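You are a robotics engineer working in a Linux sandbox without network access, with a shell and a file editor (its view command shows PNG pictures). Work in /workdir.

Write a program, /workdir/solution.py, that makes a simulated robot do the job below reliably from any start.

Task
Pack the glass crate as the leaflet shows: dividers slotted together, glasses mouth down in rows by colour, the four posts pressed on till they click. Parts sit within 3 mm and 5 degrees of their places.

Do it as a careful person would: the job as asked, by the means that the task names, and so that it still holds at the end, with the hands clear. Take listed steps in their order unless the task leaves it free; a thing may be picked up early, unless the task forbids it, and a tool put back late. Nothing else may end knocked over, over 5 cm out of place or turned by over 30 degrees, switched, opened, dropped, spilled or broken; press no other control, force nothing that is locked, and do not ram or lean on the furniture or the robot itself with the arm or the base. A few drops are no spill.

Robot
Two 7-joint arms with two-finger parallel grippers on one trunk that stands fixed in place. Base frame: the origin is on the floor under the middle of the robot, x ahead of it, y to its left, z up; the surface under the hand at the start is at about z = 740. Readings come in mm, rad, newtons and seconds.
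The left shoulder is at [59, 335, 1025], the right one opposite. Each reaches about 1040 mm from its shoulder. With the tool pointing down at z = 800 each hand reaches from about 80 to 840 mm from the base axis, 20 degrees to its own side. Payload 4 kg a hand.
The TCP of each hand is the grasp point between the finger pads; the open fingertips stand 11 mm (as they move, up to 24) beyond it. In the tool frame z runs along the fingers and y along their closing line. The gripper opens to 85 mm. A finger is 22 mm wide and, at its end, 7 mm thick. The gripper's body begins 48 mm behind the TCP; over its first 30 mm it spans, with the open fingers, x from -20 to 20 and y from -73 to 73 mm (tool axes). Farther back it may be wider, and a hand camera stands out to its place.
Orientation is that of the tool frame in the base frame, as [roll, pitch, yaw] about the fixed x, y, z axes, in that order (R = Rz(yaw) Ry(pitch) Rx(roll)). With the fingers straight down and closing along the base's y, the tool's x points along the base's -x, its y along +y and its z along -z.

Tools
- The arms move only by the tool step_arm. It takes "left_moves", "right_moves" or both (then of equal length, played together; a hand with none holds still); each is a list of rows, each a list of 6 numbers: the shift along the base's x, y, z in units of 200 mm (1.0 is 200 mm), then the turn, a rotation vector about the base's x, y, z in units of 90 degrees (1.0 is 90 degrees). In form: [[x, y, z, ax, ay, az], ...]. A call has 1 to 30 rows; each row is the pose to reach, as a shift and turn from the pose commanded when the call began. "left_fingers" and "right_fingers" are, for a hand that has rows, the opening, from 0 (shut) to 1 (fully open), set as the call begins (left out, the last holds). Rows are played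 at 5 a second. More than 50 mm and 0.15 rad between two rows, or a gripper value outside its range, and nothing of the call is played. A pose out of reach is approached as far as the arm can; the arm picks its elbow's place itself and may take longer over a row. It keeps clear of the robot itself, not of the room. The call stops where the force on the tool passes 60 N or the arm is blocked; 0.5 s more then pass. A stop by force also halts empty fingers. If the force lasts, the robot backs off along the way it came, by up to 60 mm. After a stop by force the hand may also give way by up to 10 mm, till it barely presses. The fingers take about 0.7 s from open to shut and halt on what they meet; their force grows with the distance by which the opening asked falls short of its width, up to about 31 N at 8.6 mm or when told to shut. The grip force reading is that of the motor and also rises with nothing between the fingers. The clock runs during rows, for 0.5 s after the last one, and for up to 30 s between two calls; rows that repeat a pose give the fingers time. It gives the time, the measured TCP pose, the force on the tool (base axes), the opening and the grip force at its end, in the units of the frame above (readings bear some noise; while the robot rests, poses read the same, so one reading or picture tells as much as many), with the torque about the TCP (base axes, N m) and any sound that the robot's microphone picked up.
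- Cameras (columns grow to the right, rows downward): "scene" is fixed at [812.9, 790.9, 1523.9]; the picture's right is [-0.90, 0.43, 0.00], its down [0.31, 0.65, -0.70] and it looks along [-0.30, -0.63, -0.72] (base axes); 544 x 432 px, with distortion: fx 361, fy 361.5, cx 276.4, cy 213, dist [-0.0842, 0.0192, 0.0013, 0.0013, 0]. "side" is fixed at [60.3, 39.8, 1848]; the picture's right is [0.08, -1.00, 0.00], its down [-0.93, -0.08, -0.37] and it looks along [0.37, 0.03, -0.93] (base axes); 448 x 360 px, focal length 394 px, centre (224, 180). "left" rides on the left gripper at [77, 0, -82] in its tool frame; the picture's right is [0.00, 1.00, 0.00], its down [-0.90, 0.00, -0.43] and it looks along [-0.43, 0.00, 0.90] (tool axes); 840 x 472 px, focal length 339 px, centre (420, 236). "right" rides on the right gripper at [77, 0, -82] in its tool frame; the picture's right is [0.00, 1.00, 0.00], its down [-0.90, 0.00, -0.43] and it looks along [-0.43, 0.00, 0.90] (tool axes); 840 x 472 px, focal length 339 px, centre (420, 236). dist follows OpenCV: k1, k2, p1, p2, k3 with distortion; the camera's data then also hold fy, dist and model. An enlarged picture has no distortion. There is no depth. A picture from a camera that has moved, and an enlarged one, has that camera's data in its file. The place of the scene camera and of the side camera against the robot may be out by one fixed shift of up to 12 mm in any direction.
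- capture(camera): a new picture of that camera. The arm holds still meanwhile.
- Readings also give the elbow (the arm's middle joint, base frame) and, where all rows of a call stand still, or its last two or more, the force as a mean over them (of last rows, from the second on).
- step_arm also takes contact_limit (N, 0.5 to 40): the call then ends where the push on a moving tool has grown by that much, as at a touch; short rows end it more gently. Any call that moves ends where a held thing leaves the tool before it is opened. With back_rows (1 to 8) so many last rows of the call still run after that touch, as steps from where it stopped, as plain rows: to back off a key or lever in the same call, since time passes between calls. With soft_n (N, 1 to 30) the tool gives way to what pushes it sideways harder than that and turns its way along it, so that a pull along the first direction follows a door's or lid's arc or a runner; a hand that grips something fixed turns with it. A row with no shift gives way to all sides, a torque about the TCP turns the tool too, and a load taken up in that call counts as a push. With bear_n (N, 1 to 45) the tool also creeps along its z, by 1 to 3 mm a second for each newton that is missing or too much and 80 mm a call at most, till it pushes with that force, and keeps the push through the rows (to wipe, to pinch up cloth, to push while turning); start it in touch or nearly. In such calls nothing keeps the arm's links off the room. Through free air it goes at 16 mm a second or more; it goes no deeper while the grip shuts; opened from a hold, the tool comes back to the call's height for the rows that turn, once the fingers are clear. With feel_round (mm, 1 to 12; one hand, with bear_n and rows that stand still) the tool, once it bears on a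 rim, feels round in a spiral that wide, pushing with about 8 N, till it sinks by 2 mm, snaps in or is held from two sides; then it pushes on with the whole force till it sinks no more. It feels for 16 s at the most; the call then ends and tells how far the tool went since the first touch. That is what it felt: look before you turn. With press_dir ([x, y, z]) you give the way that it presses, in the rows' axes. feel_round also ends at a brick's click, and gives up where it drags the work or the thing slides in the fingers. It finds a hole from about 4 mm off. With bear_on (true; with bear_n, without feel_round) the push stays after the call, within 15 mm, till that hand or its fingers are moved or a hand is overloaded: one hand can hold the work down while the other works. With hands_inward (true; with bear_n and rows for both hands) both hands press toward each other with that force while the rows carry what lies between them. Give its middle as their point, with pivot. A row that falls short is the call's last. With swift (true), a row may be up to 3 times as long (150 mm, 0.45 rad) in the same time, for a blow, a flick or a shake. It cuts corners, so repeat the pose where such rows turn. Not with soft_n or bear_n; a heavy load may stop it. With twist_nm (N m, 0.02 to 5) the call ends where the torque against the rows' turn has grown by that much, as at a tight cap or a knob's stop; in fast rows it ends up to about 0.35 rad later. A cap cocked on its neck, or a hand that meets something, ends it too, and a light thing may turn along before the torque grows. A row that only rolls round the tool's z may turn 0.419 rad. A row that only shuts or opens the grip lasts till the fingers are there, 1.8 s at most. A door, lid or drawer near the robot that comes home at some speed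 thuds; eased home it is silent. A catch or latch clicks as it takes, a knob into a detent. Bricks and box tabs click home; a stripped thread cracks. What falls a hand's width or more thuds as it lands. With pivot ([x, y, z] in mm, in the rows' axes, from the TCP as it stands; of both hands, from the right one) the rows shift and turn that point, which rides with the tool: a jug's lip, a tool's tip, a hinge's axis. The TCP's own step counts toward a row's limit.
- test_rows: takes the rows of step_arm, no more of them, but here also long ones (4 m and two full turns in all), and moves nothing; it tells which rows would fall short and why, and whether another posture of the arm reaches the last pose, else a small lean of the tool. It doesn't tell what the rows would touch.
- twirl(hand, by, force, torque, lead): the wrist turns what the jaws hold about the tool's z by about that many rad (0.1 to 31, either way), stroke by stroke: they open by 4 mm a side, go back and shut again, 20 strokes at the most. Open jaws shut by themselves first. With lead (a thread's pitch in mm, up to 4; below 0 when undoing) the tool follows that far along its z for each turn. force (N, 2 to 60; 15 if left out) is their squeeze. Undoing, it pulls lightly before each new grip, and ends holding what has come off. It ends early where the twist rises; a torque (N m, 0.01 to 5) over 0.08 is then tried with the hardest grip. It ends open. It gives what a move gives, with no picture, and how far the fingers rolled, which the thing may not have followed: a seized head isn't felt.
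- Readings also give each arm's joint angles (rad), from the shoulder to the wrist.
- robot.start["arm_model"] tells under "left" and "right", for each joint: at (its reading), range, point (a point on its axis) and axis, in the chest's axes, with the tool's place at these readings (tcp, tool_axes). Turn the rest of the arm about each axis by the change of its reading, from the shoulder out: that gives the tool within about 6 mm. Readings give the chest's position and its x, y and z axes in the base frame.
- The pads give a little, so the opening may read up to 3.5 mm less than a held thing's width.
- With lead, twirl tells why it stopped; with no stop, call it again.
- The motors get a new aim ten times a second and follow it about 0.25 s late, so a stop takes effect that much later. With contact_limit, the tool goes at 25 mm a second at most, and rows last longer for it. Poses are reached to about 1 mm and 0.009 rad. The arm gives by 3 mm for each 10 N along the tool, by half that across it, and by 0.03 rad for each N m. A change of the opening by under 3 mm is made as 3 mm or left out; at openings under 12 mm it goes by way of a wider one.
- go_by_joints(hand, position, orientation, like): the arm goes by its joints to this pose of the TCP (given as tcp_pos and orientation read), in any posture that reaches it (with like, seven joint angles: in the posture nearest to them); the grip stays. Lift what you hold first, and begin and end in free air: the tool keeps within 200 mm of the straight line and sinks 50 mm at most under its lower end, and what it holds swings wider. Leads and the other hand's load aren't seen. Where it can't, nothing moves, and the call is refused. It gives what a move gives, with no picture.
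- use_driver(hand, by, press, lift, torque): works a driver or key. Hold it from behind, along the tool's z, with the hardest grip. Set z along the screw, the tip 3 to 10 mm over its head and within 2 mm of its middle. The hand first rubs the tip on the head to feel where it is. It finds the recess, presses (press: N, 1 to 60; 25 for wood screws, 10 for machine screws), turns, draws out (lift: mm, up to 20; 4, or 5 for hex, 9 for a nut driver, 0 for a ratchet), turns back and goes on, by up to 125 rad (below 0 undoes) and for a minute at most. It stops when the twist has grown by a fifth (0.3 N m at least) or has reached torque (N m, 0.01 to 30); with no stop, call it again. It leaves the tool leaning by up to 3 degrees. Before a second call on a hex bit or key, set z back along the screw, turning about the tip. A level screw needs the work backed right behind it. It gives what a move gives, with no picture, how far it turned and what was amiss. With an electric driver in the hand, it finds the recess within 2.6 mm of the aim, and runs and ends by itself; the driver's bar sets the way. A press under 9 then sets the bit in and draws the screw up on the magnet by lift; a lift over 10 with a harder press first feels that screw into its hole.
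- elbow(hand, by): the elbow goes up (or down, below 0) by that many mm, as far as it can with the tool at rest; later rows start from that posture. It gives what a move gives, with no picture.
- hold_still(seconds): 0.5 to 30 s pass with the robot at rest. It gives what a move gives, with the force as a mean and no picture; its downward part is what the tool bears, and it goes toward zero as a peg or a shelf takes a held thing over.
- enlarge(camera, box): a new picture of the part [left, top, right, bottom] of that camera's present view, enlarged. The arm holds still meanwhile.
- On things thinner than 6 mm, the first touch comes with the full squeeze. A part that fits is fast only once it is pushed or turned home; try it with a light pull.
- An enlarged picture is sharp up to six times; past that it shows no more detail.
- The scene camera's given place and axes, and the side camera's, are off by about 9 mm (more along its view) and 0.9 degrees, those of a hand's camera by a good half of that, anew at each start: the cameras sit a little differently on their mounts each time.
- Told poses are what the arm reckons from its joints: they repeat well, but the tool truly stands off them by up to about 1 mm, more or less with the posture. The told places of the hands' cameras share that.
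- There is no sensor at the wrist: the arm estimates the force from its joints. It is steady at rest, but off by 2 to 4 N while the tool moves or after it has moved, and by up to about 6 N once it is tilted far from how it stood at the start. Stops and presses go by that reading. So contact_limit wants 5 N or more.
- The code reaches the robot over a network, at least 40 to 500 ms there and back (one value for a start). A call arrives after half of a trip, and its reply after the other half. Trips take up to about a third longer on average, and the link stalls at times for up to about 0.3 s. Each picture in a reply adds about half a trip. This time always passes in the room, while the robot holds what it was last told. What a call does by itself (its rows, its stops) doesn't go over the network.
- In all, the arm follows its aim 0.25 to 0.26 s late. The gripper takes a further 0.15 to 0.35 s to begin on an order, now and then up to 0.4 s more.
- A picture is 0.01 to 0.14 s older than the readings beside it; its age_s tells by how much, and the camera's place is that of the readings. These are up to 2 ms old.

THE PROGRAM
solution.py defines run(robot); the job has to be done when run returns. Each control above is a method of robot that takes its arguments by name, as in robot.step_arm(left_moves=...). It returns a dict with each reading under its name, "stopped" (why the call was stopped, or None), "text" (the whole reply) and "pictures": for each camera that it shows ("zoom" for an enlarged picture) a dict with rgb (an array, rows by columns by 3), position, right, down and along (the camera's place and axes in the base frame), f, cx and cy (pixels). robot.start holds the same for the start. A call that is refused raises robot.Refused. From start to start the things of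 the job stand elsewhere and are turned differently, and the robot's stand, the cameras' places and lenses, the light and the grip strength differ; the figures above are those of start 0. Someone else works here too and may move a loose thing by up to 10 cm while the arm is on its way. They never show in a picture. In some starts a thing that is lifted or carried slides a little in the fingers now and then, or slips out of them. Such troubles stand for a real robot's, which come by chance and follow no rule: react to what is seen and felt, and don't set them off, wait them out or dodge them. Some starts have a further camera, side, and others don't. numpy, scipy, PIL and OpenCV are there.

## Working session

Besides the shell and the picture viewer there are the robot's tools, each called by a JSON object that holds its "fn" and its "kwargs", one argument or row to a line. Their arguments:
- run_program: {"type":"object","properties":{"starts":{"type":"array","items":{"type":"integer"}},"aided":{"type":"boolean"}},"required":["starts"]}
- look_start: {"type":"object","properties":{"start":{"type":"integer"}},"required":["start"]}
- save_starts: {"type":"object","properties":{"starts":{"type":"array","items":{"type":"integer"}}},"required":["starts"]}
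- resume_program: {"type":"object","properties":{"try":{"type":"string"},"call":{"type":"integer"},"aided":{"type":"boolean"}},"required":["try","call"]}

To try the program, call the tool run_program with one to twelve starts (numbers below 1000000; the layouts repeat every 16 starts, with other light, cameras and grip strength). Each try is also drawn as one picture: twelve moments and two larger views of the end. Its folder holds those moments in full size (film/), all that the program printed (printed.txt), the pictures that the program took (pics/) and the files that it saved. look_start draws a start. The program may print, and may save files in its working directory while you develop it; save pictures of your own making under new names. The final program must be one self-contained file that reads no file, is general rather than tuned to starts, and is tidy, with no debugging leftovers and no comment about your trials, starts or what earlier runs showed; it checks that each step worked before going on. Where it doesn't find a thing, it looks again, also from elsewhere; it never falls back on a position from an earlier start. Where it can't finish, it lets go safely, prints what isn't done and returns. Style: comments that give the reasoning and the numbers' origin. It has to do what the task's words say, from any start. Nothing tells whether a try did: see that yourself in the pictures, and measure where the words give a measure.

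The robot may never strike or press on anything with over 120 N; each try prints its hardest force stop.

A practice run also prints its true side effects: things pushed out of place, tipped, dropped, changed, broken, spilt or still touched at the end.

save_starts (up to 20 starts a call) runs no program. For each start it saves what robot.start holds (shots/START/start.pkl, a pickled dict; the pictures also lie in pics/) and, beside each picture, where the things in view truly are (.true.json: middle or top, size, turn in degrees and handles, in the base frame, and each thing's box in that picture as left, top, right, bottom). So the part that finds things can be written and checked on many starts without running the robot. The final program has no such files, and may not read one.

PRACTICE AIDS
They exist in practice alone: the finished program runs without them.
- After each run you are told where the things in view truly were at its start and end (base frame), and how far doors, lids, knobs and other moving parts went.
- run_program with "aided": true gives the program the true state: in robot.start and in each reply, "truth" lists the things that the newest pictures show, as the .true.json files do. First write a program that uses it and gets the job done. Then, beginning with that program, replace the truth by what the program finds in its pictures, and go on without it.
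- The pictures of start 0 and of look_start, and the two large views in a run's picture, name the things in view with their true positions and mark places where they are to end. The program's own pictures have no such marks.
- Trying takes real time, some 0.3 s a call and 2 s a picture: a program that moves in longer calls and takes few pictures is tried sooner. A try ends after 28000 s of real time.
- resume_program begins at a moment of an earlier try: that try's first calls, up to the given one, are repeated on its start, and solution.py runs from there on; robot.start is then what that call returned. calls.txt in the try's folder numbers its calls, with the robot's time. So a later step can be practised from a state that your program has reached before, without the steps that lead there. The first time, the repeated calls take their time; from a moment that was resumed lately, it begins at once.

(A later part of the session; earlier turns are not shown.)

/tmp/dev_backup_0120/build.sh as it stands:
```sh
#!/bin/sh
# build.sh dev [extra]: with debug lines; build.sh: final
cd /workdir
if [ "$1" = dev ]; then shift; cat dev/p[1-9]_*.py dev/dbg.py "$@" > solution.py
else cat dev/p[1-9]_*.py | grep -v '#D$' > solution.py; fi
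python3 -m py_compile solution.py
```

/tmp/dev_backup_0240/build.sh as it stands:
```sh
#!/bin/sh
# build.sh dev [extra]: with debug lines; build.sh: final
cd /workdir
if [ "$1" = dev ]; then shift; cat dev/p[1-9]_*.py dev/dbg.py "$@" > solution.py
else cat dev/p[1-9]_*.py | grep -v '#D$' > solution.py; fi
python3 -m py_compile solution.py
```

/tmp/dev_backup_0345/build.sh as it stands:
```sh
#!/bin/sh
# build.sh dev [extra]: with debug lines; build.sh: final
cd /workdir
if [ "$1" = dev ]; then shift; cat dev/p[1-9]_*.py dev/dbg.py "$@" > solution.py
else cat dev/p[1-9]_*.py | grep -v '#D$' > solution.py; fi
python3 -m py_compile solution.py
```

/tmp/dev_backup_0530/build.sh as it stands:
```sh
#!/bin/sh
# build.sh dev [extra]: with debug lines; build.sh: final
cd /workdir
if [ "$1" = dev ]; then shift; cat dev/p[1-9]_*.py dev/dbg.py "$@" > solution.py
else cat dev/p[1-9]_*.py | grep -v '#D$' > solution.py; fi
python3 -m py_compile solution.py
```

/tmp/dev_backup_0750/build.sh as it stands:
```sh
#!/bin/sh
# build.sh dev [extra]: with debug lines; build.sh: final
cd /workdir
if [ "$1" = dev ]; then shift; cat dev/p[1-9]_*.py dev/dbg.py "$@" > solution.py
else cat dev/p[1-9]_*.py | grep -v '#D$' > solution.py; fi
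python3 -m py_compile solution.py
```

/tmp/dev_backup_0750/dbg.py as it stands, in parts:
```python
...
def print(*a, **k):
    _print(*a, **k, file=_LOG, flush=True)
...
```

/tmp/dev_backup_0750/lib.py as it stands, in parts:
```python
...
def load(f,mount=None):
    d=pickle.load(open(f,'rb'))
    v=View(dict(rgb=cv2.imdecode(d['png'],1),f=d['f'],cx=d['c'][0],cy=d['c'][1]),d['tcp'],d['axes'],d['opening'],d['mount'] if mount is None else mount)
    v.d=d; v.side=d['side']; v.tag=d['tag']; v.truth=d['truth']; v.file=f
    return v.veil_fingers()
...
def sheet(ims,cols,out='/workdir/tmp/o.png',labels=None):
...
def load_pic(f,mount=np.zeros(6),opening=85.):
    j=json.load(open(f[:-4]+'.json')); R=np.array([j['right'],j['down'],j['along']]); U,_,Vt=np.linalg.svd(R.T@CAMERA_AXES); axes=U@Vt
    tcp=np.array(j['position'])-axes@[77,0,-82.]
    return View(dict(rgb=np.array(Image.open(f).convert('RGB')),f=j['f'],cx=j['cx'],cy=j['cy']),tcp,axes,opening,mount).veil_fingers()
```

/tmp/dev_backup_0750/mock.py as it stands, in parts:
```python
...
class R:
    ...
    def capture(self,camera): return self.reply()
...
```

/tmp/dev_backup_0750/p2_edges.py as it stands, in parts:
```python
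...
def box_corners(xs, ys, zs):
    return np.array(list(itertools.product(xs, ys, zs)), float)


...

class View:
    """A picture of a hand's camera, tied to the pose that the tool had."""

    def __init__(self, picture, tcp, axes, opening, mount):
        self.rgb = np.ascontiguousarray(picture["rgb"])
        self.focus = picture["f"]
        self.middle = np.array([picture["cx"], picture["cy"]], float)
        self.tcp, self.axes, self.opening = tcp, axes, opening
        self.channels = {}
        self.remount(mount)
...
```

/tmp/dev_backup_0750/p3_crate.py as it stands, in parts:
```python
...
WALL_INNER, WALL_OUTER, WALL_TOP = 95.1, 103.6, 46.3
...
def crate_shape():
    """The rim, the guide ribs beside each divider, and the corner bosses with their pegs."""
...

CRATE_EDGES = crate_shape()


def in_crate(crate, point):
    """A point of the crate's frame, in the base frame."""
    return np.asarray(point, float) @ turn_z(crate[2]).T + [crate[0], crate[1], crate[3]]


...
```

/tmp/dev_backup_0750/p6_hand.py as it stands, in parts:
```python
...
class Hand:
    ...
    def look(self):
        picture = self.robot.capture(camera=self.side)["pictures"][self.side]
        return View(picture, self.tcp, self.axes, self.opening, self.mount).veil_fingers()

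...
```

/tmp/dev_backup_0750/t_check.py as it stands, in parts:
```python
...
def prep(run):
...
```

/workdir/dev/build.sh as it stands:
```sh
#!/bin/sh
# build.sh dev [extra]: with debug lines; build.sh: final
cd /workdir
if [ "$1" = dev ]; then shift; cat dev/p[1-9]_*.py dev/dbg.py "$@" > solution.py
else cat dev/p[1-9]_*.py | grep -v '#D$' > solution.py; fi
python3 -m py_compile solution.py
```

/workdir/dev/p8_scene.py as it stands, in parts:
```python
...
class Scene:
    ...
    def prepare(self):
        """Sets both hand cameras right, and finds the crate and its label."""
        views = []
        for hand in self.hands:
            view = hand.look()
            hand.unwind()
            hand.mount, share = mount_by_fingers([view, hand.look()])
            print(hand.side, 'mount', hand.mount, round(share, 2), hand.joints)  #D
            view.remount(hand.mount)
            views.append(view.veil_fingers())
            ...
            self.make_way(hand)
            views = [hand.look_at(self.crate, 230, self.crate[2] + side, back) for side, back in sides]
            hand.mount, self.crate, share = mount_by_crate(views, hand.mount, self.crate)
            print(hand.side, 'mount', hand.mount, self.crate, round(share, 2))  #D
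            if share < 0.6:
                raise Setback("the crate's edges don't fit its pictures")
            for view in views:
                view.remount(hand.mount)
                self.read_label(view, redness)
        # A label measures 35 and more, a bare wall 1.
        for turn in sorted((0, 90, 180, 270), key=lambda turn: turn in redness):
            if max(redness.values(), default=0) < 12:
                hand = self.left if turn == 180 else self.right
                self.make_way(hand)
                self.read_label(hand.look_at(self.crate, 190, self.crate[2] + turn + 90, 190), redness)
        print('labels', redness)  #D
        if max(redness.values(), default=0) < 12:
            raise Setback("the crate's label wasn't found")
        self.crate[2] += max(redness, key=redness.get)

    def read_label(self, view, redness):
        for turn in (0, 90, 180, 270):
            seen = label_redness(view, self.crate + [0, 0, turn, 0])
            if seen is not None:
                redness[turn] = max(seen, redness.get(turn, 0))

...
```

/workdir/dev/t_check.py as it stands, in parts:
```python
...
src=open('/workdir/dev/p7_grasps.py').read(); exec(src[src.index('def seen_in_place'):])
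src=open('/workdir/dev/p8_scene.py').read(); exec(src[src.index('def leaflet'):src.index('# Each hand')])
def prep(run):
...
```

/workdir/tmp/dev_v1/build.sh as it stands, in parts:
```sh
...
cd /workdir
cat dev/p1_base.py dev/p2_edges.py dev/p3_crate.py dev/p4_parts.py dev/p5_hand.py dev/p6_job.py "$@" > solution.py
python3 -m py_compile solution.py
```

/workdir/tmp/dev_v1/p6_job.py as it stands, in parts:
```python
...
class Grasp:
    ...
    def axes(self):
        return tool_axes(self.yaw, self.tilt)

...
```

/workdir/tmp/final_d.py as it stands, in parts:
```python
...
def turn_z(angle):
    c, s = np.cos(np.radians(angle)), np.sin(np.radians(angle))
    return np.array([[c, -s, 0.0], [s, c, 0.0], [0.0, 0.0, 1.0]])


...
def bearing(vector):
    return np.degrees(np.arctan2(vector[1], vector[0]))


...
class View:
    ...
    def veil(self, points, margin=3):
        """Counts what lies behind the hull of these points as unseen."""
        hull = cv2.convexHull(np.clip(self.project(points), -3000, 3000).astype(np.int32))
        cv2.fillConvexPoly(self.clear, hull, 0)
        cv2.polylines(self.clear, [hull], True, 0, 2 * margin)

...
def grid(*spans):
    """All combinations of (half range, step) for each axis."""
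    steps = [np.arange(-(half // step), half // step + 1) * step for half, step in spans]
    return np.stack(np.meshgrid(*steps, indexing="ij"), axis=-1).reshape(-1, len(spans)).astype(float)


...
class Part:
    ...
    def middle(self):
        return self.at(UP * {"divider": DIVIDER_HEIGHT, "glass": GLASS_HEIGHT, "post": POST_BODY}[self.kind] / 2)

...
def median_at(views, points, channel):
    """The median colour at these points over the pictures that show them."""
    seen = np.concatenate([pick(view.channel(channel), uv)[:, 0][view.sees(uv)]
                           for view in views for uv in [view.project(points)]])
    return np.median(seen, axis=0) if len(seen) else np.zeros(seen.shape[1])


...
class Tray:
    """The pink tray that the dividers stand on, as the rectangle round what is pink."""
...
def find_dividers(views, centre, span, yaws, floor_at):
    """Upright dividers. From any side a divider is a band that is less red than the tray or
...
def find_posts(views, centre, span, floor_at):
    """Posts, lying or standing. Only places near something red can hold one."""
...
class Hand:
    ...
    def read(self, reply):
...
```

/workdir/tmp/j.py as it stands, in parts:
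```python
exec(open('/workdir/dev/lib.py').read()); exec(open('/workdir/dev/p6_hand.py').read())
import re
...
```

{"fn": "save_starts", "kwargs": {
  "starts": [8008,9009,10010,11011,12012,13013,14014,15015,16016,17017,18018,19019,20020,21021,22022,23023,24024,25025,26026,27027]
}}

```text
shots/8008: start.pkl, pics/000_scene.true.json, pics/000_right.true.json, pics/000_left.true.json, pics/000_side.true.json
shots/9009: start.pkl, pics/000_scene.true.json, pics/000_right.true.json, pics/000_left.true.json, pics/000_side.true.json
shots/10010: start.pkl, pics/000_scene.true.json, pics/000_right.true.json, pics/000_left.true.json, pics/000_side.true.json
shots/11011: start.pkl, pics/000_scene.true.json, pics/000_right.true.json, pics/000_left.true.json, pics/000_side.true.json
shots/12012: start.pkl, pics/000_scene.true.json, pics/000_right.true.json, pics/000_left.true.json, pics/000_side.true.json
shots/13013: start.pkl, pics/000_scene.true.json, pics/000_right.true.json, pics/000_left.true.json, pics/000_side.true.json
shots/14014: start.pkl, pics/000_scene.true.json, pics/000_right.true.json, pics/000_left.true.json, pics/000_side.true.json
shots/15015: start.pkl, pics/000_scene.true.json, pics/000_right.true.json, pics/000_left.true.json, pics/000_side.true.json
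shots/16016: start.pkl, pics/000_scene.true.json, pics/000_right.true.json, pics/000_left.true.json, pics/000_side.true.json
shots/17017: start.pkl, pics/000_scene.true.json, pics/000_right.true.json, pics/000_left.true.json, pics/000_side.true.json
shots/18018: start.pkl, pics/000_scene.true.json, pics/000_right.true.json, pics/000_left.true.json, pics/000_side.true.json
shots/19019: start.pkl, pics/000_scene.true.json, pics/000_right.true.json, pics/000_left.true.json, pics/000_side.true.json
shots/20020: start.pkl, pics/000_scene.true.json, pics/000_right.true.json, pics/000_left.true.json, pics/000_side.true.json
shots/21021: start.pkl, pics/000_scene.true.json, pics/000_right.true.json, pics/000_left.true.json, pics/000_side.true.json
shots/22022: start.pkl, pics/000_scene.true.json, pics/000_right.true.json, pics/000_left.true.json, pics/000_side.true.json
shots/23023: start.pkl, pics/000_scene.true.json, pics/000_right.true.json, pics/000_left.true.json, pics/000_side.true.json
shots/24024: start.pkl, pics/000_scene.true.json, pics/000_right.true.json, pics/000_left.true.json, pics/000_side.true.json
shots/25025: start.pkl, pics/000_scene.true.json, pics/000_right.true.json, pics/000_left.true.json, pics/000_side.true.json
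shots/26026: start.pkl, pics/000_scene.true.json, pics/000_right.true.json, pics/000_left.true.json, pics/000_side.true.json
shots/27027: start.pkl, pics/000_scene.true.json, pics/000_right.true.json, pics/000_left.true.json, pics/000_side.true.json
```

```bash
cd /workdir; ls shots/8008 shots/8008/pics
```

```text
shots/8008:
pics
start.pkl

shots/8008/pics:
000_left.json
000_left.png
000_left.true.json
000_right.json
000_right.png
000_right.true.json
000_scene.json
000_scene.png
000_scene.true.json
000_side.json
000_side.png
000_side.true.json
```

```bash
cd /workdir && cat > dev/t_cams.py <<'E'
exec(open('/workdir/dev/lib.py').read())
F={}
for f in glob.glob('/workdir/runs/*_start*/pics/000_*.png')+glob.glob('/workdir/shots/*/pics/000_*.png'):
    s=f.split('/')[-3].split('start')[-1]; cam=f[:-4].split('_')[-1]
    if cam in('left','right','scene','side'): F[int(s),cam]=f
R={}
for (s,cam),f in F.items():
    im=np.array(Image.open(f).convert('RGB')).astype(np.float32); b=cv2.GaussianBlur(im,(0,0),1.5)
    hue=-50*np.diff(np.log(b+8),axis=-1); g=im.mean(-1)
    res=np.abs(cv2.filter2D(g,-1,np.float32([[1,-2,1],[-2,4,-2],[1,-2,1]])))/6
    gr=lambda sg: np.percentile(np.hypot(*np.gradient(cv2.GaussianBlur(g,(0,0),sg))),99.7)
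    R[s,cam]=np.r_[np.percentile(hue.reshape(-1,2),20,axis=0),np.median(g),np.mean(im.max(-1)>250),np.median(res),gr(.6)/gr(3)]
for cams in(('left','right'),('scene',),('side',)):
    K=[k for k in R if k[1] in cams]; A=np.array([R[k] for k in K]); print(cams,len(A)); print(np.percentile(A,[0,3,50,97,100],axis=0))
    m=np.median(A,0); sd=1.48*np.median(np.abs(A-m),0)+[0,0,0,.05,0,0]
    for k in K:
        if (np.abs(R[k]-m)/sd).max()>3.6: print('  ',k,R[k])
E
python3 dev/t_cams.py
```

```text
('left', 'right') 306
[[ -1.85  -3.33  86.67   0.     0.22   2.3 ]
 [ -0.88  -2.    91.53   0.     0.22   2.4 ]
 [  1.7    0.94 118.67   0.     0.44   3.08]
 [  4.67   4.57 145.95   0.13   0.82   3.82]
 [ 17.71  11.07 198.67   0.42   0.89   4.23]]
   (16, 'right') [  7.61   3.52 106.33   0.     0.56   3.26]
   (6, 'left') [  0.09   1.   155.67   0.2    0.44   2.6 ]
   (58, 'left') [  0.01  -0.58 157.67   0.2    0.33   2.67]
   (45, 'left') [  0.01  -0.03 198.67   0.42   0.33   3.36]
   (8008, 'left') [ 17.71  11.07 110.33   0.22   0.39   2.86]
   (17017, 'left') [  7.04   2.28 118.33   0.01   0.28   2.33]
('scene',) 153
[[ -8.1   -4.2  102.67   0.     0.28   2.7 ]
 [ -1.37  -1.17 117.6    0.     0.33   2.78]
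 [  1.45   0.72 153.33   0.01   0.5    3.17]
 [  4.19   3.81 184.96   0.21   0.89   3.72]
 [  7.56   4.01 215.     0.45   0.94   4.05]]
   (9, 'scene') [  7.56   2.62 155.     0.16   0.33   3.13]
   (53, 'scene') [  0.54   2.57 206.33   0.45   0.5    3.49]
   (56, 'scene') [  0.    -0.02 203.33   0.36   0.39   3.51]
   (80, 'scene') [  0.29   2.62 215.     0.42   0.5    3.37]
   (239, 'scene') [  0.94   0.03 194.67   0.25   0.33   3.11]
   (52, 'scene') [ -8.1   -4.2  138.     0.09   0.78   2.81]
('side',) 153
[[ -1.36  -1.75  99.     0.     0.28   3.03]
 [ -0.5   -0.69 105.67   0.     0.33   3.17]
 [  1.59   0.78 141.     0.01   0.67   3.7 ]
 [  4.01   3.57 176.99   0.11   1.06   4.46]
 [  5.98   5.   189.67   0.27   1.28   4.57]]
   (66, 'side') [  0.75   0.02 189.67   0.22   0.28   3.18]
   (26026, 'side') [  0.1   -0.06 178.67   0.27   0.44   3.52]
```

```bash
cd /workdir && grep -n "self.mount = \|self.mount," dev/p6_hand.py; python3 - <<'E'
def sub(f,a,b):
    s=open(f).read(); assert s.count(a)==1,(f,a,s.count(a)); open(f,'w').write(s.replace(a,b))
sub('dev/p2_edges.py','''class View:
''','''def balanced(picture, cast):
    """The picture without its colour cast, which is the hue (see View.channel) that grey has in it.
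    A channel that is burnt out is taken to be as bright as the brightest, so that glare stays white."""
    rgb = (picture["rgb"] + np.float32(8)) * np.exp(np.float32([-cast[0], 0, cast[1]]) / 50) - 8
    rgb = np.where(picture["rgb"] > 250, rgb.max(axis=-1, keepdims=True), rgb)
    return {**picture, "rgb": np.uint8(np.clip(rgb + 0.5, 0, 255))}


class View:
''')
sub('dev/p3_crate.py','''CRATE_EDGES = crate_shape()
''','''CRATE_EDGES = crate_shape()
# Points of the rim on both sides of its groove. It is plain grey, so it shows a camera's colour cast.
GREY_RIM = np.concatenate([box_corners(np.arange(-80, 81, 8), (97.0, 101.5), [WALL_TOP]) @ turn_z(a)
                           for a in (0, 90, 180, 270)])
''')
sub('dev/p6_hand.py','''        picture = self.robot.capture(camera=self.side)["pictures"][self.side]
''','''        picture = balanced(self.robot.capture(camera=self.side)["pictures"][self.side], self.cast)
''')
sub('dev/p8_scene.py','''                self.read_label(view, redness)
        # A label''','''                self.read_label(view, redness)
            hand.cast += median_at(views, in_crate(self.crate, GREY_RIM), "hue")
            print(hand.side, 'cast', hand.cast)  #D
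        # A label''')
sub('dev/p8_scene.py','''"""Sets both hand cameras right, and finds the crate and its label."""''','''"""Sets both hand cameras' mounts and colours right, and finds the crate and its label."""''')
E
sed -n '/^class Hand/,/def read/p' dev/p6_hand.py; sed -n '/^def _look/,/^Hand.look/p' dev/dbg.py
```

```text
80:        self.mount = np.zeros(6)
class Hand:
    """One arm with its gripper and camera."""

    def __init__(self, robot, side):
        self.robot, self.side = robot, side
        self.mount = np.zeros(6)
        self.held = None            # the part in the fingers, in the tool's frame
        self.grasp = None           # how it was taken
        self.wall = -1e4            # the y of a wall beside this arm
        self.clicks = 0
        self.read(robot.start)

    def read(self, reply):
def _look(self):
    r = self.robot.capture(camera=self.side)
    view = View(r['pictures'][self.side], self.tcp, self.axes, self.opening, self.mount).veil_fingers()
    f = _sys._getframe(1)
    while f.f_code.co_name in ('look_from', '<listcomp>', 'look_at', 'more_views'): f = f.f_back
    if r.get('truth'): _TR['now'] = r['truth']
    _dump(self, view, r.get('truth'), f.f_code.co_name)
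    return view
Hand.look = _look
```

```bash
cd /workdir && python3 - <<'E'
def sub(f,a,b):
    s=open(f).read(); assert s.count(a)==1,(f,a,s.count(a)); open(f,'w').write(s.replace(a,b))
sub('dev/p6_hand.py','''        self.mount = np.zeros(6)
''','''        self.mount = np.zeros(6)
        self.cast = np.zeros(2)     # of its camera's colours
''')
sub('dev/dbg.py',"View(r['pictures'][self.side], ","View(balanced(r['pictures'][self.side], self.cast), ")
E
cat > tmp/a.py <<'E'
__name__='x'
exec(open('/workdir/dev/t_check.py').read())
def lp(f,m,cast):
    v=load_pic(f,m); v.rgb=balanced(dict(rgb=v.rgb),cast)['rgb']; return v
for run in ('029_start8008','028_start232','026_start216'):
  run='/workdir/runs/'+run
  M,crate,sh=prep(run); L=sorted(glob.glob(run+'/pics/*_left.png'))
  cast=median_at([load_pic(f,M['left']) for f in L[3:6]],in_crate(crate,GREY_RIM),'hue'); print(run,'cast',cast)
  vs=[lp(f,M['left'],cast) for f in L[6:10]]
  for v in vs: v.veil(in_crate(crate, box_corners((-116, 116), (-116, 116), (0, 50))))
  if '8008' in run: sheet([cv2.resize(v.rgb,None,fx=.6,fy=.6,interpolation=cv2.INTER_AREA) for v in vs[::2]],2)
  tray=Tray(vs,(450.,350.),330.); print(tray.origin,bearing(tray.axes[:,0]),tray.half)
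  print('tray hue',median_at(vs,tray.origin+grid((10,2),(10,2),(0,1))+[-100,-80,0],'hue'),'table',median_at(vs,np.array([600,500,740.])+grid((20,2),(20,2),(0,1)),'hue'))
  for d in find_dividers(vs,tray.origin,190,bearing(tray.axes[:,1])+np.arange(-4.,4.1),tray.floor_at): print('  ',d.name,d.middle,round(d.share,2),round(d.score,2),np.array(d.light))
  for p in find_posts(vs,(450.,350.),330.,tray.floor_at): print('  ',p.name,p.middle,round(p.share,2),median_at(vs,p.middle[None],'hue'))
E
python3 tmp/a.py
```

```text
/workdir/runs/029_start8008 cast [18.08  9.02]
[588.69 277.6  748.  ] 9.246112823486328 [159.14 135.24]
tray hue [19.13 -0.87] table [2.53 9.28]
   white divider [550.12 272.37 764.65] 0.87 0.48 [1.46 1.57]
   black divider [710.13 304.2  765.94] 0.77 0.46 [0.12 0.11]
   black divider [657.72 289.12 765.49] 0.87 0.42 [0.27 0.21]
   white divider [603.86 280.93 765.65] 0.87 0.36 [1.57]
   red post [512.85 243.26 757.61] 0.81 [48.22  4.9 ]
   red post [384.91 143.41 749.78] 0.8 [48.63  6.92]
   red post [494.01 323.19 757.46] 0.77 [45.74  5.  ]
   red post [486.87 360.28 757.18] 0.66 [40.23  4.62]
/workdir/runs/028_start232 cast [0.87 3.27]
[589.06 278.36 748.  ] 9.272602081298828 [159.34 135.33]
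tray hue [18.56 -0.61] table [ 7.72 10.93]
   white divider [550.52 272.71 764.96] 0.81 0.47 [1.4  1.9  1.39]
   black divider [711.67 298.67 765.92] 0.79 0.47 [0.17 0.13]
   black divider [657.91 289.77 765.68] 0.79 0.39 [0.26 0.21]
   white divider [604.27 281.18 765.7 ] 0.9 0.32 [1.51]
   red post [513.32 243.82 758.21] 0.82 [50.76  5.83]
   red post [494.35 323.8  758.19] 0.81 [48.15  6.16]
   red post [385.14 143.75 750.53] 0.85 [56.04  7.22]
   red post [487.33 360.46 757.84] 0.72 [46.71  4.92]
/workdir/runs/026_start216 cast [-1.38 -0.97]
[590.73 277.62 748.  ] 9.462323188781738 [159.14 135.63]
tray hue [18.35 -1.25] table [ 7.02 12.07]
   black divider [714.63 298.38 764.4 ] 0.83 0.49 [0.16 0.14]
   black divider [660.07 288.93 764.88] 0.82 0.47 [0.25 0.23]
   white divider [551.67 271.65 764.62] 0.87 0.45 [1.63 1.62]
   white divider [605.52 280.6  765.29] 0.78 0.37 [1.66 1.81]
   red post [514.53 242.55 757.98] 0.8 [44.73  3.79]
   red post [495.69 322.73 758.07] 0.82 [46.3   6.66]
   red post [386.03 142.43 749.81] 0.8 [58.98  5.82]
   red post [488.53 359.33 757.4 ] 0.72 [46.21  5.74]
```

View /workdir/tmp/o.png

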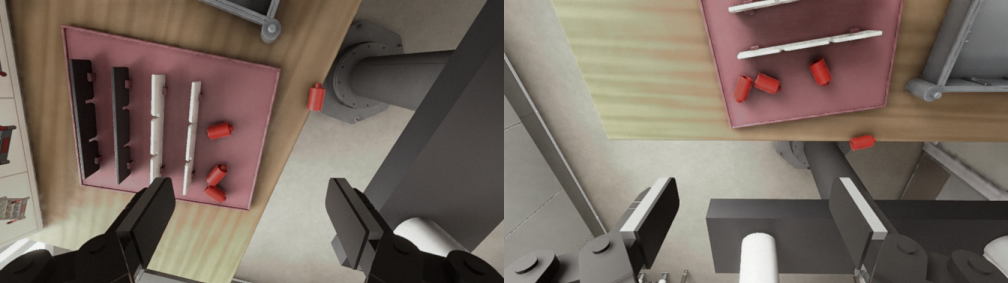

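```bash
cd /workdir && cat > tmp/cast_extra.py <<'E'


_run0 = run
def run(robot):
    warm, cool = np.float32([1.33, 0.93, 0.78]), np.float32([0.72, 1.03, 1.23])
    flip = int(abs(robot.start["pictures"]["scene"]["position"][0]) * 10) % 2
    gains = dict(left=cool, right=warm) if flip else dict(left=warm, right=cool)
    print("SIMULATED", gains)
    class R:
        def __getattr__(self, name):
            return getattr(robot, name)
        def capture(self, camera):
            r = robot.capture(camera=camera)
            p = r["pictures"][camera]
            return {**r, "pictures": {camera: {**p, "rgb": np.uint8(np.clip((p["rgb"] + np.float32(8)) * gains[camera] - 7.5, 0, 255))}}}
    _run0(R())
E
sh dev/build.sh dev && timeout 500 python3 dev/mock.py 3 0 | tail -2; tail -1 tmp/mock/log.txt; grep -n "^def run\|^run\b\|_run" solution.py; sh dev/build.sh dev tmp/cast_extra.py; python3 - <<'E'
import json,glob
for s in (9009,10010,11011,12012,13013,14014,15015,16016,18018,19019): print(s,s%16,int(abs(json.load(open(f'/workdir/shots/{s}/pics/000_scene.json'))['position'][0])*10)%2)
E
```

```text
calls 491 53.051499858
The crate is packed.
2448:def run(robot):
9009 1 1
10010 10 1
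11011 3 1
12012 12 0
13013 5 1
14014 14 0
15015 7 0
16016 0 0
18018 2 0
19019 11 1
```

{"fn": "run_program", "kwargs": {
  "starts": [9009,10010,11011,12012,14014,15015],
  "aided": true
}}

```text
start 9009: the program ran to its end; ended at 1105 s after 476 calls; force stops 0; side effects: none; picture: runs/031_start9009/film.png
truly, at the start (base frame, mm): glass crate middle [413.0, -106.0, 768.0], turned -91.0 degrees; white divider middle [418.0, 232.0, 766.0], turned -83.0 degrees; black divider middle [527.0, 246.0, 766.0], turned -83.0 degrees; white divider middle [364.0, 225.0, 766.0], turned -83.0 degrees; black divider middle [473.0, 239.0, 766.0], turned -83.0 degrees; green glass middle [263.0, -292.0, 781.0], turned -90.0 degrees; green glass middle [363.0, -469.0, 781.0], turned -90.0 degrees; green glass middle [492.0, -382.0, 781.0], turned -5.0 degrees; orange glass middle [263.0, -468.0, 781.0], turned -90.0 degrees; orange glass middle [379.0, -277.0, 781.0], turned 106.0 degrees; orange glass middle [589.0, -272.0, 773.0], turned 3.0 degrees; blue glass middle [263.0, -380.0, 781.0], turned -90.0 degrees; blue glass middle [363.0, -381.0, 781.0], turned -90.0 degrees; blue glass middle [463.0, -469.0, 781.0], turned -90.0 degrees; stacking post middle [316.0, 333.0, 759.0], turned -112.0 degrees; stacking post middle [266.0, 278.0, 759.0], turned 98.0 degrees
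truly, at the end (base frame, mm): glass crate middle [413.0, -106.0, 768.0], turned -91.0 degrees; white divider middle [413.0, -74.0, 765.0], turned -1.0 degrees; black divider middle [446.0, -106.0, 765.0], turned -91.0 degrees; white divider middle [413.0, -138.0, 765.0], turned 0.0 degrees; black divider middle [381.0, -106.0, 765.0], turned -90.0 degrees; green glass middle [477.0, -170.0, 780.0], turned 89.0 degrees; green glass middle [476.0, -106.0, 780.0], turned 44.0 degrees; green glass middle [478.0, -42.0, 780.0], turned 39.0 degrees; orange glass middle [411.0, -169.0, 780.0], turned 29.0 degrees; orange glass middle [412.0, -106.0, 780.0], turned -134.0 degrees; orange glass middle [414.0, -42.0, 780.0], turned 62.0 degrees; blue glass middle [348.0, -169.0, 780.0], turned 119.0 degrees; blue glass middle [348.0, -106.0, 780.0], turned 89.0 degrees; blue glass middle [350.0, -41.0, 780.0], turned -31.0 degrees; stacking post middle [306.0, -210.0, 808.0], turned 56.0 degrees; stacking post middle [308.0, 2.0, 808.0], turned -116.0 degrees

start 10010: the program ran to its end; ended at 1117 s after 577 calls; force stops 0; side effects: none; picture: runs/031_start10010/film.png
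truly, at the start (base frame, mm): glass crate middle [419.0, 109.0, 768.0], turned -84.0 degrees; white divider middle [476.0, 473.0, 766.0], turned -93.0 degrees; black divider middle [585.0, 468.0, 766.0], turned -93.0 degrees; white divider middle [421.0, 475.0, 766.0], turned -93.0 degrees; black divider middle [530.0, 470.0, 766.0], turned -93.0 degrees; green glass middle [328.0, -123.0, 781.0], turned -91.0 degrees; green glass middle [452.0, -291.0, 781.0], turned -31.0 degrees; green glass middle [669.0, -210.0, 773.0], turned 171.0 degrees; orange glass middle [350.0, -293.0, 781.0], turned 171.0 degrees; orange glass middle [413.0, -133.0, 781.0], turned -44.0 degrees; orange glass middle [625.0, -120.0, 773.0], turned -96.0 degrees; blue glass middle [327.0, -211.0, 781.0], turned -91.0 degrees; blue glass middle [427.0, -212.0, 781.0], turned -91.0 degrees; blue glass middle [533.0, -262.0, 781.0], turned -92.0 degrees; stacking post middle [319.0, 558.0, 759.0], turned -93.0 degrees; stacking post middle [272.0, 509.0, 751.0], turned 175.0 degrees
truly, at the end (base frame, mm): glass crate middle [419.0, 109.0, 768.0], turned -85.0 degrees; white divider middle [422.0, 77.0, 765.0], turned -175.0 degrees; black divider middle [451.0, 112.0, 765.0], turned 95.0 degrees; white divider middle [416.0, 141.0, 765.0], turned -175.0 degrees; black divider middle [387.0, 106.0, 765.0], turned 95.0 degrees; green glass middle [489.0, 52.0, 780.0], turned 95.0 degrees; green glass middle [482.0, 116.0, 780.0], turned 4.0 degrees; green glass middle [477.0, 179.0, 780.0], turned -153.0 degrees; orange glass middle [425.0, 46.0, 780.0], turned 116.0 degrees; orange glass middle [413.0, 173.0, 780.0], turned -8.0 degrees; orange glass middle [419.0, 110.0, 780.0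], turned -61.0 degrees; blue glass middle [362.0, 40.0, 780.0], turned 109.0 degrees; blue glass middle [356.0, 104.0, 780.0], turned -70.0 degrees; blue glass middle [349.0, 167.0, 780.0], turned -56.0 degrees; stacking post middle [534.0, 14.0, 808.0], turned -141.0 degrees; stacking post middle [323.0, -6.0, 808.0], turned 114.0 degrees

start 11011: the program ran to its end; ended at 945 s after 519 calls; force stops 0; side effects: none; picture: runs/031_start11011/film.png
truly, at the start (base frame, mm): glass crate middle [517.0, 10.0, 768.0], turned -89.0 degrees; white divider middle [550.0, 339.0, 766.0], turned -95.0 degrees; black divider middle [660.0, 330.0, 766.0], turned -95.0 degrees; white divider middle [496.0, 344.0, 766.0], turned -95.0 degrees; black divider middle [605.0, 335.0, 766.0], turned -95.0 degrees; green glass middle [428.0, -208.0, 781.0], turned -88.0 degrees; green glass middle [533.0, -381.0, 781.0], turned -88.0 degrees; green glass middle [748.0, -127.0, 773.0], turned -103.0 degrees; orange glass middle [433.0, -384.0, 781.0], turned -88.0 degrees; orange glass middle [528.0, -205.0, 781.0], turned -88.0 degrees; orange glass middle [628.0, -202.0, 781.0], turned -88.0 degrees; blue glass middle [419.0, -303.0, 781.0], turned 54.0 degrees; blue glass middle [530.0, -293.0, 781.0], turned -88.0 degrees; blue glass middle [660.0, -347.0, 781.0], turned 56.0 degrees; stacking post middle [407.0, 445.0, 759.0], turned -70.0 degrees; stacking post middle [439.0, 356.0, 759.0], turned 6.0 degrees
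truly, at the end (base frame, mm): glass crate middle [517.0, 10.0, 768.0], turned -90.0 degrees; white divider middle [517.0, -23.0, 765.0], turned -179.0 degrees; black divider middle [550.0, 11.0, 765.0], turned 91.0 degrees; white divider middle [517.0, 42.0, 765.0], turned -179.0 degrees; black divider middle [485.0, 9.0, 765.0], turned 90.0 degrees; green glass middle [581.0, 9.0, 780.0], turned -73.0 degrees; green glass middle [580.0, 75.0, 780.0], turned -71.0 degrees; green glass middle [582.0, -55.0, 780.0], turned -58.0 degrees; orange glass middle [517.0, -54.0, 780.0], turned -13.0 degrees; orange glass middle [516.0, 74.0, 780.0], turned -44.0 degrees; orange glass middle [517.0, 10.0, 780.0], turned -59.0 degrees; blue glass middle [453.0, -55.0, 780.0], turned 126.0 degrees; blue glass middle [453.0, 9.0, 780.0], turned -58.0 degrees; blue glass middle [452.0, 74.0, 780.0], turned 102.0 degrees; stacking post middle [622.0, 117.0, 808.0], turned 64.0 degrees; stacking post middle [410.0, 115.0, 808.0], turned 94.0 degrees

start 12012: the program ran to its end; ended at 987 s after 511 calls; force stops 0; side effects: none; picture: runs/031_start12012/film.png
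truly, at the start (base frame, mm): glass crate middle [388.0, -5.0, 768.0], turned -87.0 degrees; white divider middle [414.0, 293.0, 766.0], turned -93.0 degrees; black divider middle [524.0, 287.0, 766.0], turned -93.0 degrees; white divider middle [359.0, 297.0, 766.0], turned -93.0 degrees; black divider middle [469.0, 290.0, 766.0], turned -93.0 degrees; green glass middle [264.0, -233.0, 781.0], turned -86.0 degrees; green glass middle [377.0, -401.0, 781.0], turned -86.0 degrees; green glass middle [455.0, -279.0, 781.0], turned 152.0 degrees; orange glass middle [258.0, -407.0, 781.0], turned 15.0 degrees; orange glass middle [364.0, -226.0, 781.0], turned -86.0 degrees; orange glass middle [643.0, -220.0, 773.0], turned 69.0 degrees; blue glass middle [271.0, -321.0, 781.0], turned -86.0 degrees; blue glass middle [371.0, -313.0, 781.0], turned -86.0 degrees; blue glass middle [459.0, -401.0, 781.0], turned 39.0 degrees; stacking post middle [223.0, 368.0, 751.0], turned 165.0 degrees; stacking post middle [291.0, 331.0, 768.0], turned -93.0 degrees
truly, at the end (base frame, mm): glass crate middle [389.0, -5.0, 768.0], turned -87.0 degrees; white divider middle [387.0, 27.0, 765.0], turned 3.0 degrees; black divider middle [421.0, -3.0, 765.0], turned -87.0 degrees; white divider middle [391.0, -37.0, 765.0], turned 3.0 degrees; black divider middle [357.0, -7.0, 765.0], turned -87.0 degrees; green glass middle [457.0, -65.0, 780.0], turned 97.0 degrees; green glass middle [453.0, -2.0, 780.0], turned -8.0 degrees; green glass middle [449.0, 62.0, 780.0], turned -176.0 degrees; orange glass middle [392.0, -68.0, 780.0], turned 108.0 degrees; orange glass middle [388.0, -4.0, 780.0], turned 53.0 degrees; orange glass middle [384.0, 59.0, 780.0], turned 117.0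 degrees; blue glass middle [327.0, -73.0, 780.0], turned 128.0 degrees; blue glass middle [324.0, -9.0, 780.0], turned 82.0 degrees; blue glass middle [320.0, 56.0, 780.0], turned 102.0 degrees; stacking post middle [500.0, -105.0, 808.0], turned -158.0 degrees; stacking post middle [489.0, 107.0, 808.0], turned 75.0 degrees

start 14014: the program ran to its end; ended at 902 s after 495 calls; force stops 0; side effects: none; picture: runs/031_start14014/film.png
truly, at the start (base frame, mm): glass crate middle [489.0, -27.0, 768.0], turned -87.0 degrees; white divider middle [469.0, 277.0, 766.0], turned -83.0 degrees; black divider middle [578.0, 290.0, 766.0], turned -83.0 degrees; white divider middle [414.0, 271.0, 766.0], turned -83.0 degrees; black divider middle [524.0, 283.0, 766.0], turned -83.0 degrees; green glass middle [340.0, -260.0, 781.0], turned -90.0 degrees; green glass middle [491.0, -451.0, 781.0], turned -63.0 degrees; green glass middle [559.0, -340.0, 781.0], turned -90.0 degrees; orange glass middle [340.0, -436.0, 781.0], turned -90.0 degrees; orange glass middle [440.0, -260.0, 781.0], turned -90.0 degrees; orange glass middle [680.0, -188.0, 773.0], turned -125.0 degrees; blue glass middle [362.0, -347.0, 781.0], turned 103.0 degrees; blue glass middle [440.0, -348.0, 781.0], turned -90.0 degrees; blue glass middle [688.0, -316.0, 773.0], turned -97.0 degrees; stacking post middle [316.0, 376.0, 759.0], turned 47.0 degrees; stacking post middle [358.0, 271.0, 759.0], turned 176.0 degrees
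truly, at the end (base frame, mm): glass crate middle [489.0, -27.0, 768.0], turned -87.0 degrees; white divider middle [487.0, 4.0, 765.0], turned 3.0 degrees; black divider middle [521.0, -26.0, 765.0], turned -86.0 degrees; white divider middle [491.0, -60.0, 765.0], turned 3.0 degrees; black divider middle [457.0, -30.0, 765.0], turned -87.0 degrees; green glass middle [557.0, -88.0, 780.0], turned 108.0 degrees; green glass middle [553.0, -24.0, 780.0], turned -14.0 degrees; green glass middle [548.0, 40.0, 780.0], turned -12.0 degrees; orange glass middle [493.0, -91.0, 780.0], turned 93.0 degrees; orange glass middle [484.0, 36.0, 780.0], turned -42.0 degrees; orange glass middle [489.0, -27.0, 780.0], turned -77.0 degrees; blue glass middle [429.0, -96.0, 780.0], turned -73.0 degrees; blue glass middle [425.0, -31.0, 780.0], turned -57.0 degrees; blue glass middle [421.0, 33.0, 780.0], turned -49.0 degrees; stacking post middle [389.0, -140.0, 808.0], turned 61.0 degrees; stacking post middle [377.0, 72.0, 808.0], turned -123.0 degrees

start 15015: the program ran to its end; ended at 1105 s after 525 calls; force stops 0; side effects: none; picture: runs/031_start15015/film.png
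truly, at the start (base frame, mm): glass crate middle [613.0, 84.0, 768.0], turned 175.0 degrees; white divider middle [605.0, 375.0, 766.0], turned -90.0 degrees; black divider middle [715.0, 375.0, 766.0], turned -90.0 degrees; white divider middle [550.0, 375.0, 766.0], turned -90.0 degrees; black divider middle [660.0, 375.0, 766.0], turned -90.0 degrees; green glass middle [477.0, -165.0, 781.0], turned -84.0 degrees; green glass middle [596.0, -328.0, 781.0], turned -84.0 degrees; green glass middle [663.0, -227.0, 781.0], turned -135.0 degrees; orange glass middle [512.0, -325.0, 781.0], turned 170.0 degrees; orange glass middle [576.0, -154.0, 781.0], turned -84.0 degrees; orange glass middle [676.0, -142.0, 781.0], turned -84.0 degrees; blue glass middle [487.0, -252.0, 781.0], turned -84.0 degrees; blue glass middle [586.0, -241.0, 781.0], turned -84.0 degrees; blue glass middle [850.0, -237.0, 773.0], turned -19.0 degrees; stacking post middle [474.0, 443.0, 759.0], turned 134.0 degrees; stacking post middle [452.0, 406.0, 759.0], turned 25.0 degrees
truly, at the end (base frame, mm): glass crate middle [613.0, 84.0, 768.0], turned 175.0 degrees; white divider middle [581.0, 87.0, 765.0], turned 85.0 degrees; black divider middle [611.0, 52.0, 765.0], turned -5.0 degrees; white divider middle [645.0, 82.0, 765.0], turned 85.0 degrees; black divider middle [616.0, 116.0, 765.0], turned 175.0 degrees; green glass middle [544.0, 25.0, 780.0], turned -59.0 degrees; green glass middle [607.0, 21.0, 780.0], turned -29.0 degrees; green glass middle [671.0, 16.0, 780.0], turned -95.0 degrees; orange glass middle [549.0, 90.0, 780.0], turned -45.0 degrees; orange glass middle [613.0, 84.0, 780.0], turned -59.0 degrees; orange glass middle [677.0, 80.0, 780.0], turned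 -29.0 degrees; blue glass middle [554.0, 154.0, 780.0], turned -119.0 degrees; blue glass middle [619.0, 149.0, 780.0], turned -14.0 degrees; blue glass middle [683.0, 143.0, 780.0], turned 51.0 degrees; stacking post middle [709.0, -30.0, 808.0], turned 12.0 degrees; stacking post middle [498.0, -12.0, 808.0], turned -114.0 degrees
```

```bash
cd /workdir && sh dev/build.sh; cp solution.py tmp/final_e.py; for r in runs/031_*; do echo == $r; grep -E " cast |Setback|doubting|packed|Giving|Not done|didn't" $r/log.txt | cut -c1-110; done; grep -c "#D" solution.py; awk 'length>125' solution.py | wc -l
```

```text
== runs/031_start10010
right cast [17.75  7.51]
left cast [-18.53 -10.2 ]
Setback: the green glass isn't where it was.
The crate is packed.
== runs/031_start11011
right cast [21.29 11.03]
left cast [-15.64  -7.58]
The crate is packed.
== runs/031_start12012
right cast [-16.95  -7.79]
left cast [18.32  9.89]
The crate is packed.
== runs/031_start14014
right cast [-18.17 -10.24]
left cast [17.37  8.01]
The crate is packed.
== runs/031_start15015
right cast [-17.02  -8.86]
left cast [16.65  7.38]
   doubting white divider [605. 373. 766.] lean 0 0.54
   doubting red post [453. 402. 758.] lean 90 0.51
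The crate is packed.
== runs/031_start9009
right cast [18.16  9.16]
left cast [-15.49  -8.5 ]
   doubting orange glass [ 262. -468.  781.] lean 0 0.53
The crate is packed.
0
0
```

```bash
cd /workdir && sed -e 's/warm, cool = .*/warm, cool = np.float32([1.6] * 3), np.float32([0.6] * 3)/' -e 's/gains = dict(left=cool, right=warm) if flip else dict(left=warm, right=cool)/gains = dict(left=cool, right=cool) if not flip else dict(left=warm, right=warm)/' tmp/cast_extra.py > tmp/expo_extra.py; sh dev/build.sh dev tmp/expo_extra.py; tail -14 solution.py | head -6; python3 - <<'E'
import json,glob
for s in (13013,16016,18018,19019,20020,21021,22022,23023,24024,25025,26026,27027): print(s,s%16,int(abs(json.load(open(f'/workdir/shots/{s}/pics/000_scene.json'))['position'][0])*10)%2,end=' | ')
E
```

```text
_run0 = run
def run(robot):
    warm, cool = np.float32([1.6] * 3), np.float32([0.6] * 3)
    flip = int(abs(robot.start["pictures"]["scene"]["position"][0]) * 10) % 2
    gains = dict(left=cool, right=cool) if not flip else dict(left=warm, right=warm)
    print("SIMULATED", gains)
13013 5 1 | 16016 0 0 | 18018 2 0 | 19019 11 1 | 20020 4 0 | 21021 13 0 | 22022 6 1 | 23023 15 0 | 24024 8 0 | 25025 1 1 | 26026 10 0 | 27027 3 1 | 
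```

{"fn": "run_program", "kwargs": {
  "starts": [13013,19019,22022,18018],
  "aided": true
}}

```text
start 13013: the program ran to its end; ended at 2316 s after 948 calls; force stops 0; side effects: none; picture: runs/032_start13013/film.png
truly, at the start (base frame, mm): glass crate middle [417.0, 114.0, 768.0], turned -85.0 degrees; white divider middle [455.0, 414.0, 766.0], turned -91.0 degrees; black divider middle [565.0, 412.0, 766.0], turned -91.0 degrees; white divider middle [400.0, 415.0, 766.0], turned -91.0 degrees; black divider middle [510.0, 413.0, 766.0], turned -91.0 degrees; green glass middle [329.0, -84.0, 781.0], turned -139.0 degrees; green glass middle [439.0, -281.0, 781.0], turned -96.0 degrees; green glass middle [547.0, -203.0, 781.0], turned -96.0 degrees; orange glass middle [339.0, -271.0, 781.0], turned -96.0 degrees; orange glass middle [456.0, -106.0, 781.0], turned -96.0 degrees; orange glass middle [556.0, -116.0, 781.0], turned -96.0 degrees; blue glass middle [348.0, -183.0, 781.0], turned -96.0 degrees; blue glass middle [418.0, -185.0, 781.0], turned 176.0 degrees; blue glass middle [538.0, -291.0, 781.0], turned -96.0 degrees; stacking post middle [394.0, 575.0, 751.0], turned 73.0 degrees; stacking post middle [331.0, 446.0, 768.0], turned -91.0 degrees
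truly, at the end (base frame, mm): glass crate middle [417.0, 114.0, 768.0], turned -85.0 degrees; white divider middle [420.0, 82.0, 765.0], turned -174.0 degrees; black divider middle [449.0, 117.0, 765.0], turned 96.0 degrees; white divider middle [414.0, 146.0, 765.0], turned 5.0 degrees; black divider middle [385.0, 111.0, 765.0], turned 96.0 degrees; green glass middle [487.0, 56.0, 780.0], turned -118.0 degrees; green glass middle [481.0, 119.0, 780.0], turned -61.0 degrees; green glass middle [475.0, 184.0, 780.0], turned -90.0 degrees; orange glass middle [423.0, 50.0, 780.0], turned -150.0 degrees; orange glass middle [411.0, 178.0, 780.0], turned -60.0 degrees; orange glass middle [418.0, 113.0, 780.0], turned -75.0 degrees; blue glass middle [359.0, 44.0, 780.0], turned 45.0 degrees; blue glass middle [354.0, 108.0, 780.0], turned -178.0 degrees; blue glass middle [346.0, 173.0, 780.0], turned 61.0 degrees; stacking post middle [512.0, 229.0, 808.0], turned 159.0 degrees; stacking post middle [301.0, 209.0, 808.0], turned -144.0 degrees

start 19019: the program ran to its end; ended at 1222 s after 607 calls; force stops 0; side effects: none; picture: runs/032_start19019/film.png
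truly, at the start (base frame, mm): glass crate middle [495.0, 113.0, 768.0], turned -94.0 degrees; white divider middle [506.0, 422.0, 766.0], turned -91.0 degrees; black divider middle [616.0, 420.0, 766.0], turned -91.0 degrees; white divider middle [451.0, 423.0, 766.0], turned -91.0 degrees; black divider middle [561.0, 421.0, 766.0], turned -91.0 degrees; green glass middle [381.0, -116.0, 781.0], turned -95.0 degrees; green glass middle [475.0, -312.0, 781.0], turned 170.0 degrees; green glass middle [580.0, -160.0, 781.0], turned -4.0 degrees; orange glass middle [348.0, -272.0, 781.0], turned -13.0 degrees; orange glass middle [470.0, -115.0, 781.0], turned 133.0 degrees; orange glass middle [712.0, -115.0, 773.0], turned 122.0 degrees; blue glass middle [373.0, -204.0, 781.0], turned -95.0 degrees; blue glass middle [483.0, -205.0, 781.0], turned -62.0 degrees; blue glass middle [587.0, -272.0, 781.0], turned 52.0 degrees; stacking post middle [349.0, 535.0, 759.0], turned -101.0 degrees; stacking post middle [389.0, 431.0, 759.0], turned -69.0 degrees
truly, at the end (base frame, mm): glass crate middle [495.0, 113.0, 768.0], turned -94.0 degrees; white divider middle [492.0, 81.0, 765.0], turned 176.0 degrees; black divider middle [527.0, 110.0, 765.0], turned 86.0 degrees; white divider middle [497.0, 145.0, 765.0], turned 176.0 degrees; black divider middle [462.0, 115.0, 765.0], turned 86.0 degrees; green glass middle [554.0, 45.0, 780.0], turned -88.0 degrees; green glass middle [558.0, 108.0, 780.0], turned 147.0 degrees; green glass middle [563.0, 172.0, 780.0], turned -24.0 degrees; orange glass middle [491.0, 49.0, 780.0], turned 133.0 degrees; orange glass middle [495.0, 113.0, 780.0], turned 144.0 degrees; orange glass middle [499.0, 177.0, 780.0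], turned 161.0 degrees; blue glass middle [427.0, 54.0, 780.0], turned -9.0 degrees; blue glass middle [431.0, 117.0, 780.0], turned -49.0 degrees; blue glass middle [436.0, 182.0, 780.0], turned 168.0 degrees; stacking post middle [593.0, 0.0, 808.0], turned -128.0 degrees; stacking post middle [381.0, 15.0, 808.0], turned -121.0 degrees

start 22022: the program ran to its end; ended at 1598 s after 616 calls; force stops 0; side effects: none; picture: runs/032_start22022/film.png
truly, at the start (base frame, mm): glass crate middle [435.0, -60.0, 768.0], turned -93.0 degrees; white divider middle [451.0, 294.0, 766.0], turned -90.0 degrees; black divider middle [561.0, 294.0, 766.0], turned -90.0 degrees; white divider middle [396.0, 295.0, 766.0], turned -90.0 degrees; black divider middle [506.0, 294.0, 766.0], turned -90.0 degrees; green glass middle [323.0, -246.0, 781.0], turned 69.0 degrees; green glass middle [435.0, -438.0, 781.0], turned -96.0 degrees; green glass middle [567.0, -355.0, 781.0], turned -167.0 degrees; orange glass middle [357.0, -432.0, 781.0], turned 160.0 degrees; orange glass middle [455.0, -277.0, 781.0], turned 179.0 degrees; orange glass middle [552.0, -273.0, 781.0], turned -96.0 degrees; blue glass middle [344.0, -341.0, 781.0], turned -96.0 degrees; blue glass middle [467.0, -360.0, 781.0], turned -97.0 degrees; blue glass middle [549.0, -438.0, 781.0], turned -86.0 degrees; stacking post middle [347.0, 410.0, 759.0], turned -99.0 degrees; stacking post middle [327.0, 325.0, 768.0], turned -90.0 degrees
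truly, at the end (base frame, mm): glass crate middle [435.0, -60.0, 768.0], turned -93.0 degrees; white divider middle [438.0, -29.0, 765.0], turned -3.0 degrees; black divider middle [561.0, 294.0, 766.0], turned -90.0 degrees; white divider middle [396.0, 295.0, 766.0], turned -90.0 degrees; black divider middle [506.0, 294.0, 766.0], turned -90.0 degrees; green glass middle [323.0, -246.0, 781.0], turned 69.0 degrees; green glass middle [435.0, -438.0, 781.0], turned -96.0 degrees; green glass middle [567.0, -355.0, 781.0], turned -167.0 degrees; orange glass middle [357.0, -432.0, 781.0], turned 160.0 degrees; orange glass middle [455.0, -277.0, 781.0], turned 179.0 degrees; orange glass middle [552.0, -273.0, 781.0], turned -96.0 degrees; blue glass middle [344.0, -341.0, 781.0], turned -96.0 degrees; blue glass middle [467.0, -360.0, 781.0], turned -97.0 degrees; blue glass middle [549.0, -438.0, 781.0], turned -86.0 degrees; stacking post middle [347.0, 410.0, 759.0], turned -99.0 degrees; stacking post middle [327.0, 325.0, 768.0], turned -90.0 degrees

start 18018: the program ran to its end; ended at 1017 s after 504 calls; force stops 0; side effects: none; picture: runs/032_start18018/film.png
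truly, at the start (base frame, mm): glass crate middle [538.0, 66.0, 768.0], turned -8.0 degrees; white divider middle [560.0, 364.0, 766.0], turned -87.0 degrees; black divider middle [669.0, 370.0, 766.0], turned -87.0 degrees; white divider middle [505.0, 361.0, 766.0], turned -87.0 degrees; black divider middle [614.0, 367.0, 766.0], turned -87.0 degrees; green glass middle [411.0, -143.0, 781.0], turned -179.0 degrees; green glass middle [610.0, -389.0, 773.0], turned 170.0 degrees; green glass middle [640.0, -225.0, 781.0], turned -90.0 degrees; orange glass middle [439.0, -387.0, 773.0], turned 131.0 degrees; orange glass middle [540.0, -137.0, 781.0], turned -90.0 degrees; orange glass middle [640.0, -137.0, 781.0], turned -90.0 degrees; blue glass middle [452.0, -251.0, 781.0], turned -91.0 degrees; blue glass middle [565.0, -228.0, 781.0], turned 23.0 degrees; blue glass middle [863.0, -226.0, 773.0], turned -130.0 degrees; stacking post middle [347.0, 515.0, 751.0], turned 134.0 degrees; stacking post middle [409.0, 348.0, 759.0], turned 110.0 degrees
truly, at the end (base frame, mm): glass crate middle [537.0, 66.0, 768.0], turned -8.0 degrees; white divider middle [570.0, 61.0, 765.0], turned 82.0 degrees; black divider middle [533.0, 34.0, 765.0], turned 172.0 degrees; white divider middle [506.0, 70.0, 765.0], turned 82.0 degrees; black divider middle [542.0, 98.0, 765.0], turned 172.0 degrees; green glass middle [483.0, 138.0, 780.0], turned -172.0 degrees; green glass middle [610.0, 121.0, 780.0], turned -107.0 degrees; green glass middle [546.0, 130.0, 780.0], turned -68.0 degrees; orange glass middle [600.0, 57.0, 780.0], turned -117.0 degrees; orange glass middle [537.0, 66.0, 780.0], turned -68.0 degrees; orange glass middle [474.0, 75.0, 780.0],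 turned -83.0 degrees; blue glass middle [465.0, 11.0, 780.0], turned -69.0 degrees; blue glass middle [528.0, 2.0, 780.0], turned 60.0 degrees; blue glass middle [593.0, -7.0, 780.0], turned -3.0 degrees; stacking post middle [447.0, 185.0, 808.0], turned -81.0 degrees; stacking post middle [657.0, 156.0, 808.0], turned 69.0 degrees
```

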